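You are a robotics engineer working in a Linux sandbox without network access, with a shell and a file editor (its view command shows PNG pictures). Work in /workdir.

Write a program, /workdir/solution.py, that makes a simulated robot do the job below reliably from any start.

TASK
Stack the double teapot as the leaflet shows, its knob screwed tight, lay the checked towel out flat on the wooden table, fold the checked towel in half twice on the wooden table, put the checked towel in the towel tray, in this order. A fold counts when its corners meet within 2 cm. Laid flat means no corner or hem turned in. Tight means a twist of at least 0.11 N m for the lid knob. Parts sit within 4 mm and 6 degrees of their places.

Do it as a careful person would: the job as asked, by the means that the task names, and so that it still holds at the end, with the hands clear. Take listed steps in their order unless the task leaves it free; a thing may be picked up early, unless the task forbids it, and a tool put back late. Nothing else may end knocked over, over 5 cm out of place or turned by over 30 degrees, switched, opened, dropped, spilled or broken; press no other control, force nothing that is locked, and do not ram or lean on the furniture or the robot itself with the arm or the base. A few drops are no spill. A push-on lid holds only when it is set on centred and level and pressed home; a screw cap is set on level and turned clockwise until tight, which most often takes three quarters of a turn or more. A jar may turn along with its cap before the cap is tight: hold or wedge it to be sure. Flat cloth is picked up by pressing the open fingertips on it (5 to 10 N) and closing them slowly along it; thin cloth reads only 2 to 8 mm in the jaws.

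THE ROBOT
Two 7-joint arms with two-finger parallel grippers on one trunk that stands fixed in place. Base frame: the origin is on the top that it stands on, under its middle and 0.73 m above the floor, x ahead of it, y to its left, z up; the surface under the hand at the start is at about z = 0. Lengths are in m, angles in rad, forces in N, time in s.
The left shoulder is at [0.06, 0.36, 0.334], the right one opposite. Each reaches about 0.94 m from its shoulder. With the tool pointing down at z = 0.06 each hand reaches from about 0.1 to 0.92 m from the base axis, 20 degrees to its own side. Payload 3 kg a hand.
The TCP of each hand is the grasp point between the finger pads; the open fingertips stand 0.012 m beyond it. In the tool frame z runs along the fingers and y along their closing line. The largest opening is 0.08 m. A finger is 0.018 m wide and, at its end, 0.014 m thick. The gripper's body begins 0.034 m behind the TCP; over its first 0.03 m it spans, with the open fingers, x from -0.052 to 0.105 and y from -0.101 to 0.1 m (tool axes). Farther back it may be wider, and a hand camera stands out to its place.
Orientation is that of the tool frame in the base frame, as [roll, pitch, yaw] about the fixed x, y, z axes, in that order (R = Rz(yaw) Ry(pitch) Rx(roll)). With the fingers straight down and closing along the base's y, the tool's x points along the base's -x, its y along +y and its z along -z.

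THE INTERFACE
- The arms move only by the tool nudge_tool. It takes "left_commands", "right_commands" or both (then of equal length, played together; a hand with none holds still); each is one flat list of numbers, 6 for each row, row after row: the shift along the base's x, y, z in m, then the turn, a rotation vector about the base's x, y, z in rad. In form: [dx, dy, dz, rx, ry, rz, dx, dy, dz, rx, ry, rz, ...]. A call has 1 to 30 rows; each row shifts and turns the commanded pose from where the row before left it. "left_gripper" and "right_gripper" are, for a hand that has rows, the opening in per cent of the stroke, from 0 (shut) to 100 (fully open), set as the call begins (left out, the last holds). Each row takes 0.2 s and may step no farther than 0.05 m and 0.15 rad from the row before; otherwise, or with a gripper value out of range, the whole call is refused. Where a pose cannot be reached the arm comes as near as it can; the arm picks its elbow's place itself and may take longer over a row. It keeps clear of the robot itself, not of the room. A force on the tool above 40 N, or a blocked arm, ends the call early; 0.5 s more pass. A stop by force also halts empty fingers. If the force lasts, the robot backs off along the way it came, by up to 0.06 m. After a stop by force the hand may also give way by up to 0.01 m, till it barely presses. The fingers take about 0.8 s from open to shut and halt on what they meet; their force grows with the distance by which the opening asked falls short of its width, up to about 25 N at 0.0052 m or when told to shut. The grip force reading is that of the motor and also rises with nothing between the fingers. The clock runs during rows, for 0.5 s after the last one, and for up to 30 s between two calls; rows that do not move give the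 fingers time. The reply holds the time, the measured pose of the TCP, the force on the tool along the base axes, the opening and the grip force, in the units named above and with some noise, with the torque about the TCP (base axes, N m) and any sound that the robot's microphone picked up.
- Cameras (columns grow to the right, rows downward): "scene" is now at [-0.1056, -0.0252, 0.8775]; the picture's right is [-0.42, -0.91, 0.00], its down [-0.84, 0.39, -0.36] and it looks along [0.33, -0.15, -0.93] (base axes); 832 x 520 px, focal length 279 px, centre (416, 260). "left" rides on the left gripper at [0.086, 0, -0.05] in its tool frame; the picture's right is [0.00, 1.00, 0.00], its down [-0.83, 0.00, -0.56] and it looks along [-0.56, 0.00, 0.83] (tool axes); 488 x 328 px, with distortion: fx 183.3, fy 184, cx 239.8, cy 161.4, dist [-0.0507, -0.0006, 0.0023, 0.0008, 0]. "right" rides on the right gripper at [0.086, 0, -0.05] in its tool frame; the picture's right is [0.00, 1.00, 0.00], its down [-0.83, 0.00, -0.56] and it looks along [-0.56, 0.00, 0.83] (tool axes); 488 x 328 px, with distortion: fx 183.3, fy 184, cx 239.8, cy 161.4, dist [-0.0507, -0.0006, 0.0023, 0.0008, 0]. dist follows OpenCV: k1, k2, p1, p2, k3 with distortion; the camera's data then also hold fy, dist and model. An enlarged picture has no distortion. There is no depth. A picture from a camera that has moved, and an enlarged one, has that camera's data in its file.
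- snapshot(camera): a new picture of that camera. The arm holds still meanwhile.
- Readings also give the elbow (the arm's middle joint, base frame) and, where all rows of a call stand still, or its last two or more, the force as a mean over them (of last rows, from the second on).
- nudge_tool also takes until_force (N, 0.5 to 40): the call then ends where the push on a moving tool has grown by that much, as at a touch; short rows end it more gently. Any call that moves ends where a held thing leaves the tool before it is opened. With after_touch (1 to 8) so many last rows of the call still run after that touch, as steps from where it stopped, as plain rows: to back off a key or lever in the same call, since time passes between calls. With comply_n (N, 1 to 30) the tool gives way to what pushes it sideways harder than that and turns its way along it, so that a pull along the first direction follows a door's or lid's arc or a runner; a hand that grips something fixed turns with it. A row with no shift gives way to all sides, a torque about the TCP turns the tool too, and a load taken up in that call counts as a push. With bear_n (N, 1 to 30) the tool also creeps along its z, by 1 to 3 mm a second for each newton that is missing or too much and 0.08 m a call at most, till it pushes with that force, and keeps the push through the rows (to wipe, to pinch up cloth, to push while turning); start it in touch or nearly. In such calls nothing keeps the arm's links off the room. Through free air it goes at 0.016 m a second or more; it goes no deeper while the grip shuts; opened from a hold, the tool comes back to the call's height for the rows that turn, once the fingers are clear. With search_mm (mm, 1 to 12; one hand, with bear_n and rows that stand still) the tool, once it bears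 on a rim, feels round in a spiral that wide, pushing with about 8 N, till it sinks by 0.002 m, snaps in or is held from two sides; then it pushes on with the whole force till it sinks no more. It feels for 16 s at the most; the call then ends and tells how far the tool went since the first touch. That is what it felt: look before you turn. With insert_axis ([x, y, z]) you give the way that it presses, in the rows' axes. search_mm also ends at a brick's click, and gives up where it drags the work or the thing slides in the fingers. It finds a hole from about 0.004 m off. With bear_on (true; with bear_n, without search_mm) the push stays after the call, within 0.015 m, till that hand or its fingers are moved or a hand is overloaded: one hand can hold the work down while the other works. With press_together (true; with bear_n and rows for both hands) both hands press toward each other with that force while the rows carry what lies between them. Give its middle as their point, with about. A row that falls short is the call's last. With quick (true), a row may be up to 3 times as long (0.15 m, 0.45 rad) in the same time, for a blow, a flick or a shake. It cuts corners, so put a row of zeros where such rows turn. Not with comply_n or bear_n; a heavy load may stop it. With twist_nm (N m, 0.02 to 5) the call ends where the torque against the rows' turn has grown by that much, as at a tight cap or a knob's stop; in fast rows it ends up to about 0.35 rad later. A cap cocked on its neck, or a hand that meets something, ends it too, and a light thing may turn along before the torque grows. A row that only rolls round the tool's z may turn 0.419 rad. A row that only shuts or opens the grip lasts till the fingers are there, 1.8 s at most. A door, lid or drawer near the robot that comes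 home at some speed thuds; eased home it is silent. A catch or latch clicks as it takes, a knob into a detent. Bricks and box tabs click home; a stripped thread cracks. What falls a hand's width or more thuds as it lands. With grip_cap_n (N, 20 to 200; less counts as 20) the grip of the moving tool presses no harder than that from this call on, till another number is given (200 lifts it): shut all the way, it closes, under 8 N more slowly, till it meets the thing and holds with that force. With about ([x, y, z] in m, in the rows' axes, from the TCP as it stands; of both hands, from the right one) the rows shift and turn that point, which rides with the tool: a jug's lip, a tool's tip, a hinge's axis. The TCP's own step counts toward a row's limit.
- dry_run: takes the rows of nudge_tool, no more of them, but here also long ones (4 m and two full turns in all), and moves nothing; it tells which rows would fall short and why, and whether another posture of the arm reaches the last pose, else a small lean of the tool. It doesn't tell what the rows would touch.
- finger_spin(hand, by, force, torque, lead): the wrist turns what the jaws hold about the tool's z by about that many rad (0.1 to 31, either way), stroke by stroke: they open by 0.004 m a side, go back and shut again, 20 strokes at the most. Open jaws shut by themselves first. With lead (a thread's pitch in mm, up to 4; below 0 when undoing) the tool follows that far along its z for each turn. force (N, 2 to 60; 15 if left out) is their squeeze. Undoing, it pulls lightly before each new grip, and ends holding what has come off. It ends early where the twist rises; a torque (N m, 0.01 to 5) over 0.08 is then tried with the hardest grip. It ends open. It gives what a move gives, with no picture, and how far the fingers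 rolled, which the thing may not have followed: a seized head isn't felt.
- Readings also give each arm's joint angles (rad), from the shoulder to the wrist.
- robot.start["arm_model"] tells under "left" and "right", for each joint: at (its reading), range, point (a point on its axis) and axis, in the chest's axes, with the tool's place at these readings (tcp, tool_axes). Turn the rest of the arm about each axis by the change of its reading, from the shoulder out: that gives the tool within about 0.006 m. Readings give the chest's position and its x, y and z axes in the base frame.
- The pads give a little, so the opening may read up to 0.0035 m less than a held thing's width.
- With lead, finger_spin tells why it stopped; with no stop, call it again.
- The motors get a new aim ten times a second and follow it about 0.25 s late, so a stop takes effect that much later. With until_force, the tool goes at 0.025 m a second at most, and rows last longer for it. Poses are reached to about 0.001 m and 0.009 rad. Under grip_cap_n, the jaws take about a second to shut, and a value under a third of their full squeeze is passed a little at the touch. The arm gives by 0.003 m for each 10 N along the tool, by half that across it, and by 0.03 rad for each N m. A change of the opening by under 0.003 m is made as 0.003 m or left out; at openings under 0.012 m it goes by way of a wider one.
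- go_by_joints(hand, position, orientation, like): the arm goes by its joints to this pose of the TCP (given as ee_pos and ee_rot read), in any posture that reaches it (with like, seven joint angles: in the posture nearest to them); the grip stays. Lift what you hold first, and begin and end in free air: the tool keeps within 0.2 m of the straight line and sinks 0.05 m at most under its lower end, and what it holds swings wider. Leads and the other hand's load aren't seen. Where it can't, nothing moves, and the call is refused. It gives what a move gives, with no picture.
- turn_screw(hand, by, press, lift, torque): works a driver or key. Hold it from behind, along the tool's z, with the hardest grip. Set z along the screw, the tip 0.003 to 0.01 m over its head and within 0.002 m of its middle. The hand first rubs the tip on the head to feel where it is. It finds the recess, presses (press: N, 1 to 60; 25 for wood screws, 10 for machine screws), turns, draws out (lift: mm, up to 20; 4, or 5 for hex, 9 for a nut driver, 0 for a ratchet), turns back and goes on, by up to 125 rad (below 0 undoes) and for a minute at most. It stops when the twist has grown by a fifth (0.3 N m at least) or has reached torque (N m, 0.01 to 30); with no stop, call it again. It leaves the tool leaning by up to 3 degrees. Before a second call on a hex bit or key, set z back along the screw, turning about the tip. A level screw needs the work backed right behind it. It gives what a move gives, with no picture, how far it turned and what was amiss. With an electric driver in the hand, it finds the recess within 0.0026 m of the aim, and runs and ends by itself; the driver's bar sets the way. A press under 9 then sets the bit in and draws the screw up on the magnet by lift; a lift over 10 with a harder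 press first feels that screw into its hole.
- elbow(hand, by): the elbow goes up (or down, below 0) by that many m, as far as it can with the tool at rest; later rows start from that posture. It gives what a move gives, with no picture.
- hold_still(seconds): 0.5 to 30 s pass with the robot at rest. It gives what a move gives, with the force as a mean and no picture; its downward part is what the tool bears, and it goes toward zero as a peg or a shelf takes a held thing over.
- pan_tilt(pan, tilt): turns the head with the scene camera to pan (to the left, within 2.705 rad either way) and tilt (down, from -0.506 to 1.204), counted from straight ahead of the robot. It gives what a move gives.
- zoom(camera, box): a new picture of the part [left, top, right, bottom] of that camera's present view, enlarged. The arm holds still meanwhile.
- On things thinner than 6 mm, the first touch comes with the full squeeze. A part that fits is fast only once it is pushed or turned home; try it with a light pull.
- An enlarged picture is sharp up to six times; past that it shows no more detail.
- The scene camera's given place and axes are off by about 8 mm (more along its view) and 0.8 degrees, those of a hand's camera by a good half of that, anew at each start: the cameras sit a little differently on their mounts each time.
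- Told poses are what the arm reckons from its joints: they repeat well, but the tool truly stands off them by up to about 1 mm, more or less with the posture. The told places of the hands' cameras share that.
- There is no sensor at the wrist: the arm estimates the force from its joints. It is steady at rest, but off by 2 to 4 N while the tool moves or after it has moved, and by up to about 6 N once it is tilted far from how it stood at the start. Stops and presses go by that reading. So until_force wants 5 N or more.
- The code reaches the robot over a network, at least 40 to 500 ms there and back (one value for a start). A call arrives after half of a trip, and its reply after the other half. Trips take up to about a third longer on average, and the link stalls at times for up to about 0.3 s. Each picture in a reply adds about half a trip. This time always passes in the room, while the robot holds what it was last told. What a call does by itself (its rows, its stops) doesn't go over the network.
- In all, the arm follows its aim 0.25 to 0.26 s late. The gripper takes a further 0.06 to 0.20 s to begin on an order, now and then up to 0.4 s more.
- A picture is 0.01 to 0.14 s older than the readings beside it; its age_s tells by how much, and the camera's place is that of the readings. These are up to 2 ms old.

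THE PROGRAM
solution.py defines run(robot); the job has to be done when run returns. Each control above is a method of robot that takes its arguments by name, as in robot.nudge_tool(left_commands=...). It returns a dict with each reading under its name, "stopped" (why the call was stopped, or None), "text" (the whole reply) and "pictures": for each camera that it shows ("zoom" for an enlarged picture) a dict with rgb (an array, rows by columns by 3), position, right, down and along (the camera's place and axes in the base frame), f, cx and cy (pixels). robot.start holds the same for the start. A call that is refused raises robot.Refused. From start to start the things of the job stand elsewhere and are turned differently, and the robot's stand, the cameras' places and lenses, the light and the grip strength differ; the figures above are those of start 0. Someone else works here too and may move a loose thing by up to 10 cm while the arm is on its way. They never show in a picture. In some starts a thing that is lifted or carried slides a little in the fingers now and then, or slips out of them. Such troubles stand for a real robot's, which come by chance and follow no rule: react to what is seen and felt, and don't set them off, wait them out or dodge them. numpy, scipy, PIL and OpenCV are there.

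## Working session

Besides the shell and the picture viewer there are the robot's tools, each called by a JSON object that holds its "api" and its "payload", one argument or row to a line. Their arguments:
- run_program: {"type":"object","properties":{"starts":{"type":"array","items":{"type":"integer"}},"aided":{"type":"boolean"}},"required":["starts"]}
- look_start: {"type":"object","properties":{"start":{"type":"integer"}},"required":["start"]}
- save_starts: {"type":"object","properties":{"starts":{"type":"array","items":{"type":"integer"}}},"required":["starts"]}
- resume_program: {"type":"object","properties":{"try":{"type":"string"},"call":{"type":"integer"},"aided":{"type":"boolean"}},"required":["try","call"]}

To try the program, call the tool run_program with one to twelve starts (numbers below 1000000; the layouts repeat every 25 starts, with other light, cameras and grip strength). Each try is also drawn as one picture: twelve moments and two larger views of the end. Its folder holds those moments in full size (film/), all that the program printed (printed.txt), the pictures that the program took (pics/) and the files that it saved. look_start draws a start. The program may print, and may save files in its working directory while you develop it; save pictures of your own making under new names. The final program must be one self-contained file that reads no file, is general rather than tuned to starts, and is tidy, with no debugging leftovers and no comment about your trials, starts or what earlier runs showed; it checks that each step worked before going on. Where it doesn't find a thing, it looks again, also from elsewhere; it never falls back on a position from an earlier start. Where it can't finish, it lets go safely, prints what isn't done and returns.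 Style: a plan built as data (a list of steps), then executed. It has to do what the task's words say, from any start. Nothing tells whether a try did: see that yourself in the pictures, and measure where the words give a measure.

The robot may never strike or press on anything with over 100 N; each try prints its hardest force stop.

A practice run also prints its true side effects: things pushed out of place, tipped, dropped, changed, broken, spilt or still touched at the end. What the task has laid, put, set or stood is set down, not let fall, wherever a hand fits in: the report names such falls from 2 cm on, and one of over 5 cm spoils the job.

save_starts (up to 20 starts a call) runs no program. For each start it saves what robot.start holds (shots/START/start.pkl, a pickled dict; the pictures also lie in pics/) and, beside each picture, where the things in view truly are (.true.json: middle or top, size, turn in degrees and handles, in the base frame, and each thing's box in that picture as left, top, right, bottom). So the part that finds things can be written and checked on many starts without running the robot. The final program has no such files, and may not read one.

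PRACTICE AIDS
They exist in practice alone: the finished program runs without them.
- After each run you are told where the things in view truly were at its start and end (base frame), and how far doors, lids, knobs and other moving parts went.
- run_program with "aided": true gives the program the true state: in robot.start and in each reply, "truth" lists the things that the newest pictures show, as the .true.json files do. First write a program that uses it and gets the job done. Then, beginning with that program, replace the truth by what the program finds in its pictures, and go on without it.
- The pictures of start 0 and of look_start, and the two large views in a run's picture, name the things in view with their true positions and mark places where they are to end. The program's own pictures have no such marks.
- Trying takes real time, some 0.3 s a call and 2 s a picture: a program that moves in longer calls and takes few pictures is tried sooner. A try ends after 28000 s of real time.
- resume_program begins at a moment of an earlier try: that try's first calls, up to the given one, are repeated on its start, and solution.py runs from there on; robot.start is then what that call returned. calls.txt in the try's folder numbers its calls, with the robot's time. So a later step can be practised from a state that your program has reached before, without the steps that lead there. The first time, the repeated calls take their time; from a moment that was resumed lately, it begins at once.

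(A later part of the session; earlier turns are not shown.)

```bash
cd /workdir; cat src/l_cloth.py src/m_towel.py
```

```text
# ---------------------------------------------------------------- handling cloth

TIPS, PINCH = 0.012, 0.05
CLOTH_GAP = 0.0012
OVERHANG, EDGE_LEAN = 0.025, 34


def grip_at(point, camera, lean=0.0):
    """The hand with its fingertips on a point of the table, its camera on the given side and its fingers leaning that way."""
    pointing = leaning(camera, lean)
    return Pose(at_height(point, 0.002 + 0.008 * np.sin(lean)) - TIPS * pointing, tool_rot(bearing(camera), pointing))


def workable(scene, arm, grip, points):
    poses = [grip, within_reach(arm, shifted(grip, UP * 0.05))]
    return arm.reaches(grip) and scene.headroom(grip, PINCH)[0] > -0.004 and all(scene.room(arm, pose, PINCH, points) > 0.008 for pose in poses)


def persist(action, *arguments, **options):
    """Repeats a move that a jolt of force on the cloth has cut short."""
    for _ in range(2):
        try:
            return action(*arguments, **options)
        except Trouble:
            continue
    return action(*arguments, **options)


def approach(scene, grips, gap=PINCH):
    """Brings the hands over their grips, and checks that the towel still lies there as it was seen."""
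    above = {arm: within_reach(arm, shifted(grip, UP * 0.05)) for arm, grip in grips.items()}
    if scene.left in grips:
        give_way(scene)
        scene.travel(scene.left, drawn_in(scene.left, above[scene.left]), gap=gap)
    for arm in sorted(grips, key=lambda arm: arm is scene.left):
        scene.travel(arm, above[arm], gap=gap)
    if not scene.outline.still_lies(scene.right, grips[scene.right].p):
        raise Trouble("the towel is no longer where it was")
    scene.rig.follow({arm: [shifted(grip, UP * 0.025)] for arm, grip in grips.items()})


def press_on(arm, grip, layers=1):
    """Lowers the fingertips till they bear on the cloth."""
    def lower(force):
        drop = arm.pose.p[2] - grip.p[2] + 0.007
        arm.nudge(-UP * drop, int(drop / 0.003) + 1, until_force=force)

    for force in (5, 6, 7, 8, 10):
        persist(lower, force)
        if arm.pose.p[2] < grip.p[2] + 0.002 + 0.002 * layers:
            return
    raise Trouble("the fingers met something above the towel")


def pinch(scene, grips):
    """Presses the open fingertips on the cloth, closes them all at once and checks that each hand has some; a hand that missed presses harder."""
    empty = sorted(grips, key=lambda arm: arm is scene.left)
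    for depth in (0.001, 0.0017, 0.0024, 0.003):
        for arm in empty:
            if arm.gap < CLOTH_GAP:
                arm.set_gap(PINCH)
            press_on(arm, grips[arm])
            for share in (1, 1, 0.7, 0.4):
                with contextlib.suppress(Trouble):
                    arm.nudge(-UP * depth * share)
                    break
        note(grips)
        persist(scene.rig.play, {arm: [np.r_[-UP * 0.0004, 0, 0, 0]] + [np.zeros(6)] * 4 for arm in empty}, gap=0)
        scene.rig.play({arm: [np.r_[UP * 0.006, 0, 0, 0]] * 2 for arm in empty})
        empty = [arm for arm in empty if arm.gap < CLOTH_GAP]
        if not empty:
            break
    check_held(grips)


def towing(tips, way, lean):
    """The hand with its fingertips at a point, its camera to the right of the way and its fingers trailing by some degrees."""
    pointing = leaning(-way, rad(lean))
    return Pose(tips - TIPS * pointing, tool_rot(bearing(way) - np.pi / 2, pointing))


def tow(arm, *stops, speed=0.08):
    arm.go(*(towing(*stop) for stop in stops), speed=speed)
    check_held([arm])


def take_overhang(scene, point, layers):
    """Takes a side that juts out over the table's edge by its faces: one finger goes under it and tips it up against the other."""
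    table, arm, top = scene.table, scene.right, 0.003 + 0.0015 * layers

    def hand(beyond, height, gap):
        shut = towing(at_height(table.at_edge(point, beyond), height), table.out, EDGE_LEAN)
        return shifted(shut, -shut.R[:, 1] * np.sign(shut.R[:, 1] @ table.out) * gap / 2)

    approach(scene, {arm: hand(0.048, top - 0.03, STROKE)}, STROKE)
    arm.go(hand(0.048, top - 0.04, STROKE), hand(0.012, top - 0.04, STROKE), speed=0.06)
    stage(scene, "at edge %d" % layers)
    for beyond, height, gap in ((0.012, top - 0.024, 0.062), (0.008, top - 0.01, 0.044), (0, top, 0.028), (-0.002, top, 0.014), (-0.002, top, 0)):
        persist(arm.go, hand(beyond, height, gap), speed=0.06, gap=gap)
        stage(scene, "closing")
    arm.nudge(UP * 0.004, 1, rest=2)
    check_held([arm])
    stage(scene, "held %d" % layers)
    return at_height(table.at_edge(point, -0.002), 0)


def let_fall_forward(scene, way):
    """Opens the right hand's front finger, so that the held end lies down, and lifts the hand."""
    persist(scene.right.nudge, 0.024 * way + 0.004 * UP, 3, rest=1, gap=PINCH)
    lift(scene, [scene.right])


def check_held(arms):
    if not all(CLOTH_GAP <= arm.gap < 0.02 for arm in arms):
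        raise Trouble("the towel is not between the fingers")


def lift(scene, arms, **options):
    scene.rig.follow({arm: [within_reach(arm, shifted(arm.pose, UP * 0.05))] for arm in arms}, speed=0.1, **options)


def let_lie(scene, arms, gap, way=0 * UP):
    """Opens the fingers and lifts them off the cloth; with a way, only the finger on that side moves."""
    shifts = {arm: arm.pose.R[:, 1] * np.sign(arm.pose.R[:, 1] @ way) * gap / 2 for arm in arms}
    persist(scene.rig.play, {arm: [np.r_[shift / 3, 0, 0, 0]] * 3 + [np.zeros(6)] for arm, shift in shifts.items()}, gap=gap)
    lift(scene, arms)


def put_down(scene):
    """Lays down whatever the fingers still have of the towel, so that it trails behind them."""
    table, arms = scene.table, [arm for arm in scene.arms if arm.load is None and CLOTH_GAP <= arm.gap < 0.014]
    if arms:
        run = max(min(min(table.edge - 0.05 - arm.pose.p @ table.out, arm.pose.p[2] - 0.04) for arm in arms), 0)
        goals = {arm: Pose(at_height(arm.pose.p + run * table.out, min(arm.pose.p[2], 0.04)), swing(arm.pose.R[:, 1], level(arm.pose.R[:, 1])) @ arm.pose.R)
                 for arm in arms}
        scene.rig.follow({arm: [within_reach(arm, goal)] for arm, goal in goals.items()}, speed=0.1)
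        let_lie(scene, arms, PINCH)


def slide(scene, path, gap=PINCH, layers=2):
    """Slides the cloth along a path under the right hand's fingertips."""
    arm = scene.right
    approach(scene, {arm: path[0]}, gap)
    press_on(arm, path[0], layers)
    height = arm.pose.p[2] - 0.0005
    for goal in path[1:]:
        persist(arm.go, Pose(at_height(goal.p, height), goal.R), speed=0.05)
    lift(scene, [arm])


def smooth(scene, hold, stops, gap):
    """Strokes over the cloth with shut fingers, from the first stop on; at the last one they spread to the gap."""
    scene.rig.follow(hold.paths(stops[:1]), gap=0)
    persist(scene.rig.follow, hold.paths(stops[1:]), speed=0.05)
    if gap:
        persist(scene.rig.play, {arm: [np.zeros(6)] for arm in hold.hands}, gap=gap)
    lift(scene, hold.hands, gap=max(gap, PINCH))


class Hold:
    """The hands that hold the towel, moved as one; way is the level direction in which they will lay it down."""

    def __init__(self, scene, arms, way=None, slack=0.0):
        self.rig, self.middle = scene.rig, np.mean([arm.pose.p for arm in arms], axis=0)
        self.way = np.cross(UP, level(arms[1].pose.p - arms[0].pose.p)) if way is None else way
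        frame = inverse(self.frame(self.middle, self.way, 0))
        self.hands = {arm: compose(frame, shifted(arm.pose, slack / 2 * unit(self.middle - arm.pose.p))) for arm in arms}

    @staticmethod
    def frame(middle, way, lean):
        return Pose(middle, turned(bearing(way)) @ turn([0, rad(lean), 0]))

    def poses(self, middle, way, lean=0):
        """The hands' poses; with a lean, in degrees, their fingers trail behind."""
        return {arm: compose(self.frame(middle, way, lean), own) for arm, own in self.hands.items()}

    def reaches(self, *stop):
        return all(arm.reaches(pose) for arm, pose in self.poses(*stop).items())

    def paths(self, stops):
        return {arm: [self.poses(*stop)[arm] for stop in stops] for arm in self.hands}

    def move(self, *stops, speed=0.12):
        self.rig.follow(self.paths(stops), speed=speed)
        check_held(self.hands)

    def drape(self, *choices, speed=0.08):
        """Lays the hanging cloth out along the first list of stops that the arms can follow, and gives that list."""
        for stops in choices:
            if self.reaches(*stops[0]) and self.rig.allows(self.paths(stops)):
                self.move(stops[0])
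                self.move(*stops[1:3], speed=speed)
                self.move(*stops[3:], speed=0.04)
                return stops
        raise Trouble("the arms have no room to lay the towel out")


def touch_down(end, way, length, drag, lean):
    """Two stops from which hanging cloth touches down and is dragged so that its lower end trails."""
    top = at_height(end - (length + drag) * way, length + 0.02)
    return [(top, way, lean), (top + (drag + 0.03) * way - 0.05 * UP, way, lean)]
# ---------------------------------------------------------------- the towel

HEM_INSETS = 0.016, 0.024
WING = 0.071
Form = namedtuple("Form", "name width depth slack bluntness")
SPREAD = Form("lying flat", SHORT, LONG, 0.016, 0.016)
HALVED = Form("neatly folded once", SHORT / 2, LONG + 0.004, 0.032, 0.03)
QUARTERED = Form("neatly folded twice", 0.15, 0.2, 0.04, 0.03)


def lane_ends(scene):
    """How far along the table the free lane between the tray and the teapot begins and ends."""
    along = scene.table.along
    last = scene.things[KETTLE].p @ along - KETTLE.radius
    return last - 0.41 if scene.tray is None else (carry(scene.tray, TRAY_RIM) @ along).max(), last


def lane(scene):
    first, last = lane_ends(scene)
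    return min((first + last - 0.011) / 2, last - 0.216)


def in_lane(scene, back, height):
    """The point of the lane that is so far back from the table's edge."""
    return lane(scene) * scene.table.along + (scene.table.edge - back) * scene.table.out + UP * height


def look_at_towel(scene, reach=0.25):
    scene.outline = see_towel(scene, reach)
    return scene.outline.quadrangle(scene.table.along)


def lies(scene, form):
    """Whether the towel, as last seen, has this form."""
    corners = scene.outline.quadrangle(scene.table.along)
    sides, wanted = sides_of(corners), np.array([form.width, form.depth] * 2)
    errors = sides / np.clip(np.median(sides / wanted), 0.99, 1.03) - wanted
    return (-form.slack < errors.min() and errors.max() < 2 * form.slack
            and scene.outline.misfit(corners) < 0.03 and max(map(scene.outline.blunt, corners)) < form.bluntness)


def expect(scene, form):
    """The corners of the towel, which an earlier step should have given this form."""
    if scene.outline is None:
        look_at_towel(scene)
    if not lies(scene, form):
        raise Undone("the towel is not " + form.name)
    return scene.outline.quadrangle(scene.table.along)


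def confirm(scene, form):
    corners = look_at_towel(scene, 0.07 + form.depth * 0.45)
    if not lies(scene, form):
        raise Trouble("the towel is not " + form.name)
    return corners


def hem_axes(ends, side):
    """At the hem's left (0) or right (1) corner: the direction out along the hem, and that into the towel."""
    return level(ends[side] - ends[1 - side]), np.cross(level(ends[1] - ends[0]), UP)


def hem_grip(scene, side, ends, points, askew=(0, 15, -15, 30, 45)):
    """A grip across the hem near one of its corners, or None if that side's hand cannot work there."""
    outward, inward = hem_axes(ends, side)
    options = (grip_at(ends[side] + 0.015 * inward - HEM_INSETS[side] * outward, turned(rad(angle) * (1 - 2 * side)) @ outward, rad(lean))
               for angle in askew for lean in (0, 8)[:side + 1])
    return next((grip for grip in options if workable(scene, scene.arms[side], grip, points)), None)


def shift_hem(scene, ends, points):
    """Swings the hem by its left corner and draws it along, till both hands can take it; gives the corners' new places."""
    outward, inward = hem_axes(ends, 0)
    presses = [grip_at(ends[0] + 0.045 * inward - 0.03 * outward, camera) for camera in (outward, -outward)]
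    for angle, pull in sorted(itertools.product(rad(np.arange(-20, 81, 5)), np.arange(0, 0.16, 0.02)), key=lambda move: 0.3 * abs(move[0]) + move[1]):
        def moved(pose, length):
            return Pose(ends[1] + (pose.p + length * outward - ends[1]) @ turned(angle).T, turned(angle) @ pose.R)

        places = [moved(Pose(ends, np.eye(3)), pull - spare).p for spare in (0, 0.02)]
        if places[0][0] @ scene.table.out < scene.table.edge - 0.015 and all(
                hem_grip(scene, side, place, points, (0, 15)) for place in places for side in (0, 1)):
            for press in presses:
                path = [press, moved(press, 0), moved(press, pull)]
                if all(workable(scene, scene.right, pose, points) for pose in path):
                    slide(scene, path)
                    return places[0]
    raise Trouble("the towel's hem is out of reach")


def take_hem(scene):
    """Takes a short side of the towel by its corners."""
    table, outline, points = scene.table, scene.outline, scene.obstacles()
    hems = [outline.quadrangle(table.along)[[3, 2]]] if outline.area > 0.9 * LONG * SHORT else []
    hems += sorted(outline.hems(), key=lambda ends: (ends[1] - ends[0]) @ table.out)
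    hems = [ends for ends in hems if level(ends[1] - ends[0]) @ (table.along - table.out) > 0.4]
    if not hems:
        raise Trouble("no short side of the towel lies open")
    ends = hems[0]
    for _ in range(4):
        grips = [hem_grip(scene, side, ends, points) for side in (0, 1)]
        if None not in grips:
            approach(scene, dict(zip(scene.arms, grips)))
            return pinch(scene, dict(zip(scene.arms, grips)))
        ends = shift_hem(scene, ends, points)
        look_at_towel(scene)
        ends = np.array([scene.outline.corner_near(end) for end in ends])
    raise Trouble("the towel's hem is out of reach")


def lay_flat(scene):
    """Hangs the towel from a short side, lays it out toward the table's edge and pats down what the fingers have creased."""
    table, arms = scene.table, scene.arms
    if scene.towel is None:
        scene.towel = in_lane(scene, 0.2, 0)
    look_at_towel(scene)
    if lies(scene, SPREAD):
        return
    take_hem(scene)
    hold = Hold(scene, arms, slack=0.002)
    halfway = unit(hold.way + table.out)
    aside = (HEM_INSETS[0] - HEM_INSETS[1]) / 2 * table.along
    hold.move((in_lane(scene, 0.13, 0.2) + aside, halfway), (in_lane(scene, 0.06, 0.41) + aside, table.out, 10), speed=0.15)
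    end = in_lane(scene, 0.063, 0.019) + aside
    last = [(at_height(end - 0.005 * table.out, 0.05), table.out, -15), (end, table.out, -15)]
    hold.drape(*(touch_down(end, table.out, LONG - 0.015, drag, lean) + last for drag in (0.015, 0, -0.015) for lean in (35, 45, 55, 65)), speed=0.12)
    stage(scene, "laid")
    let_lie(scene, arms, PINCH, table.out)
    stage(scene, "let")
    smooth(scene, hold, [(at_height(end + ahead * table.out, TIPS + height), table.out) for ahead, height in ((0, 0.035), (0.005, 0.003), (0.025, 0.003))], 0)
    scene.towel = in_lane(scene, 0.22, 0)
    confirm(scene, SPREAD)


def square_up(scene):
    """Stretches the flat towel along the diagonal that hanging shortens, so that its corners will meet in the fold."""
    corners = expect(scene, SPREAD)
    way = level(corners[2] - corners[0])
    stretch = np.clip(0.02 + (norm(corners[3] - corners[1]) - norm(corners[2] - corners[0])) / 2, 0, 0.03)
    grips = {scene.left: grip_at(corners[0] + 0.075 * way, way), scene.right: grip_at(corners[2] - 0.075 * way, -way)}
    approach(scene, grips, 0)
    for arm, grip in grips.items():
        press_on(arm, grip)
    with contextlib.suppress(Trouble):
        scene.rig.play({arm: [np.r_[side * way * stretch / 12 - UP * 0.0001, 0, 0, 0]] * 6 for arm, side in zip(scene.arms, (-1, 1))})
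    lift(scene, scene.arms)
    confirm(scene, SPREAD)


def crease_end(scene, hem, other):
    """Where to pinch the towel's long middle line, just inside one of its short hems."""
    inward = level(other.mean(0) - hem.mean(0))
    across = np.cross(inward, UP)
    middle = scene.outline.flanks(hem.mean(0) + 0.045 * inward, inward).mean(0) + 0.0015 * scene.table.along
    return scene.outline.flanks(middle, across)[0] + 0.017 * inward


def fold_once(scene):
    """Lifts the flat towel at two points of its long middle line and lays it down doubled, its crease toward the tray."""
    table, arms, corners = scene.table, scene.arms, expect(scene, SPREAD)
    near, far = crease_end(scene, corners[:2], corners[2:]), crease_end(scene, corners[2:], corners[:2])
    axis = level(far - near)
    grips = {scene.right: grip_at(far, -axis), scene.left: grip_at(near, axis)}
    approach(scene, grips)
    pinch(scene, grips)
    hold = Hold(scene, arms, np.cross(UP, axis))
    hold.move((at_height(hold.middle + 0.03 * table.out, 0.17), hold.way), speed=0.1)
    stage(scene, "doubled")

    def stops(angle, back, lean):
        way = turned(rad(angle)) @ -table.along
        end = in_lane(scene, back + norm(far - near) / 2, 0.018) + (0.05 + 0.001 * abs(angle)) * way
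        return touch_down(end, way, SHORT / 2, 0.04, lean) + [(end - back * way + up * UP, way, 20) for back, up in ((0.03, 0.027), (0.02, 0), (0, 0))]

    end, way, lean = hold.drape(*(stops(*choice) for choice in itertools.product((0, 10, -10, 20), (0.04, 0.015), (20, 30, 40))))[-1]
    persist(scene.rig.play, {arm: [np.r_[UP * 0.002, 0, 0, 0]] * 4 for arm in arms}, gap=0.04)
    scene.rig.follow(hold.paths([(end + 0.05 * UP, way, lean), (end + 0.1 * UP, way, lean)]), speed=0.12)
    scene.towel = in_lane(scene, 0.21, 0)
    confirm(scene, HALVED)


def jut_out(scene, form, layers):
    """Slides the folded towel till its far side is just over the table's edge; gives that side's right and left end."""
    table, out, corners = scene.table, scene.table.out, expect(scene, form)
    for _ in range(5):
        middle, outward = corners.mean(0), level(corners[2] + corners[3] - corners[0] - corners[1])
        far = scene.outline.flanks(middle, np.cross(UP, outward))[0]
        ready = far @ out < table.edge and angle_between(outward, out) < rad(5)
        aside = np.clip(far @ table.along - lane(scene), -0.02, 0.02) * table.along
        goal = Pose(in_lane(scene, -OVERHANG if ready else 0.03, 0) + aside, swing(outward, out))
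        lead = 0.11 if ready or far @ out < goal.p @ out else form.depth - 0.09
        press = grip_at(far - lead * outward, np.cross(outward, UP))
        slide(scene, [press, compose(goal, shifted(press, -far))], STROKE, layers)
        scene.towel = expected = carry(goal, middle - far)
        corners = look_at_towel(scene, 0.07 + form.depth * 0.45)
        if ready and norm(corners.mean(0) - expected) < 0.02:
            return scene.outline.flanks(goal.p - 0.04 * out, out) + 0.04 * out
    raise Trouble("the towel does not lie at the table's edge")


def fold_twice(scene):
    """Takes the doubled towel's far end at the table's edge and lays it over on the near end."""
    arm, out, along = scene.right, scene.table.out, scene.table.along
    ends = jut_out(scene, HALVED, 2)
    tips = take_overhang(scene, ends[0] - WING * along, 2)
    tow(arm, *((at_height(tips - back * out, height), out, lean)
               for back, height, lean in ((-0.005, 0.08, 30), (-0.005, 0.2, 10), (0.06, 0.165, 0), (0.12, 0.125, -4))))
    stage(scene, "half")
    corner = corner_in_view(scene, tips + WING * along - 0.24 * out, along - out)
    seen(scene, corner, WING * along)
    end = at_height(corner + 0.036 * out - (WING - 0.006) * along, 0.014)
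    tow(arm, (end + 0.042 * out + 0.046 * UP, out, -8))
    tow(arm, (end + 0.012 * out + 0.016 * UP, out, -8), (end, out, -8), speed=0.04)
    stage(scene, "end")
    let_fall_forward(scene, -out)
    scene.towel = at_height(end + 0.08 * out, 0)
    confirm(scene, QUARTERED)


def look_at_tray(scene, along=0.12, out=0.03):
    table = scene.table
    expected = in_lane(scene, 0.2, 0) - 0.31 * table.along if scene.tray is None else scene.tray.p
    park_left(scene)
    go_over(scene, expected + along * table.along + out * table.out, 0.42)
    return look_at_patch(scene, expected, 0.26, 0.26)


def find_the_tray(scene):
    """Measures the tray's place from above."""
    for along, out in ((0.12, 0.03), (0.2, 0.06), (0.2, -0.08)):
        tray = find_tray([look_at_tray(scene, along, out)])
        if tray is not None:
            scene.tray = tray
            return
    raise Trouble("the tray is not in view")


def way_into_tray(scene):
    """The stops by which the right hand can lay the hanging packet lengthwise in the tray."""
    axis = scene.tray.R[:, 1] * np.sign(scene.tray.R[:, 1] @ scene.table.out)
    for aside, ahead in itertools.product((-0.005, 0.008, 0.02, 0.03), (0, -0.015, 0.015)):
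        end = at_height(scene.tray.p + (0.07 + ahead) * axis + aside * np.cross(axis, UP), 0)
        stops = [(end - back * axis + height * UP, axis, lean)
                 for back, height, lean in ((0.175, 0.235, 10), (0.175, 0.195, 15), (0.14, 0.145, 20), (0.03, 0.05, 25), (0, 0.02, 25))]
        if scene.rig.allows({scene.right: [towing(*stop) for stop in stops]}):
            return stops
    raise Trouble("the arm has no room over the tray")


def turn_about(scene):
    """Turns the folded towel's hems to the table's edge, with one fingertip pinning its corners together."""
    arm, corners = scene.right, expect(scene, QUARTERED)
    middle, outward = corners.mean(0), level(corners[2] + corners[3] - corners[0] - corners[1])
    pin = corners[1] + 0.02 * (outward + np.cross(UP, outward))
    toward, goal, paths = level(middle - pin), in_lane(scene, 0.15, 0), []
    for side in (1, -1):
        press = grip_at(pin + STROKE / 2 * toward, side * np.cross(toward, UP))
        angle = rad(187) + wrap(scene.table.facing - bearing(outward))
        paths.append([compose(Pose(middle + u * (goal - middle), turned(u * angle)), shifted(press, -middle)) for u in np.linspace(0, 1, 7)])
    slide(scene, min(paths, key=lambda path: max(abs(arm.roll(pose)) for pose in path)), STROKE, 4)
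    scene.towel = goal
    confirm(scene, QUARTERED)


def beyond_tray(scene, points):
    """How far the farthest of the points is outside the tray's rim."""
    return (np.abs(carry(inverse(scene.tray), points)[..., :2]) - TRAY_HALF).max()


def check_in_tray(scene):
    if beyond_tray(scene, scene.outline.points) > 0.025:
        raise Trouble("the towel is not wholly in the tray")


def put_in_tray(scene):
    """Takes the folded towel by all its hems, close to the corners, and lays it in the tray."""
    arm, out = scene.right, scene.table.out
    find_the_tray(scene)
    look_at_towel(scene, 0.16)
    if beyond_tray(scene, scene.outline.middle) < 0.02:
        return check_in_tray(scene)
    ends = jut_out(scene, QUARTERED, 4)
    tips = take_overhang(scene, ends[1] + 0.06 * unit(ends[0] - ends[1]), 4)
    tow(arm, (at_height(tips - 0.02 * out, 0.1), out, 25), (at_height(tips - 0.08 * out, 0.235), out, 10))
    stage(scene, "hung")
    stops = way_into_tray(scene)
    tow(arm, stops[0])
    tow(arm, *stops[1:], speed=0.05)
    stage(scene, "in")
    let_fall_forward(scene, stops[-1][1])
    stage(scene, "put")
    scene.towel = scene.tray.p
    scene.outline = Outline(scene.table, look_at_tray(scene), scene.tray.p, 0.2)
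    stage(scene, "free")
    check_in_tray(scene)


def chosen(*a):
    pass


def seen(scene, corner, beyond):
    pass


def stage(scene, label):
    pass


def peek(arm):
    pass


def note(grips):
    pass
```

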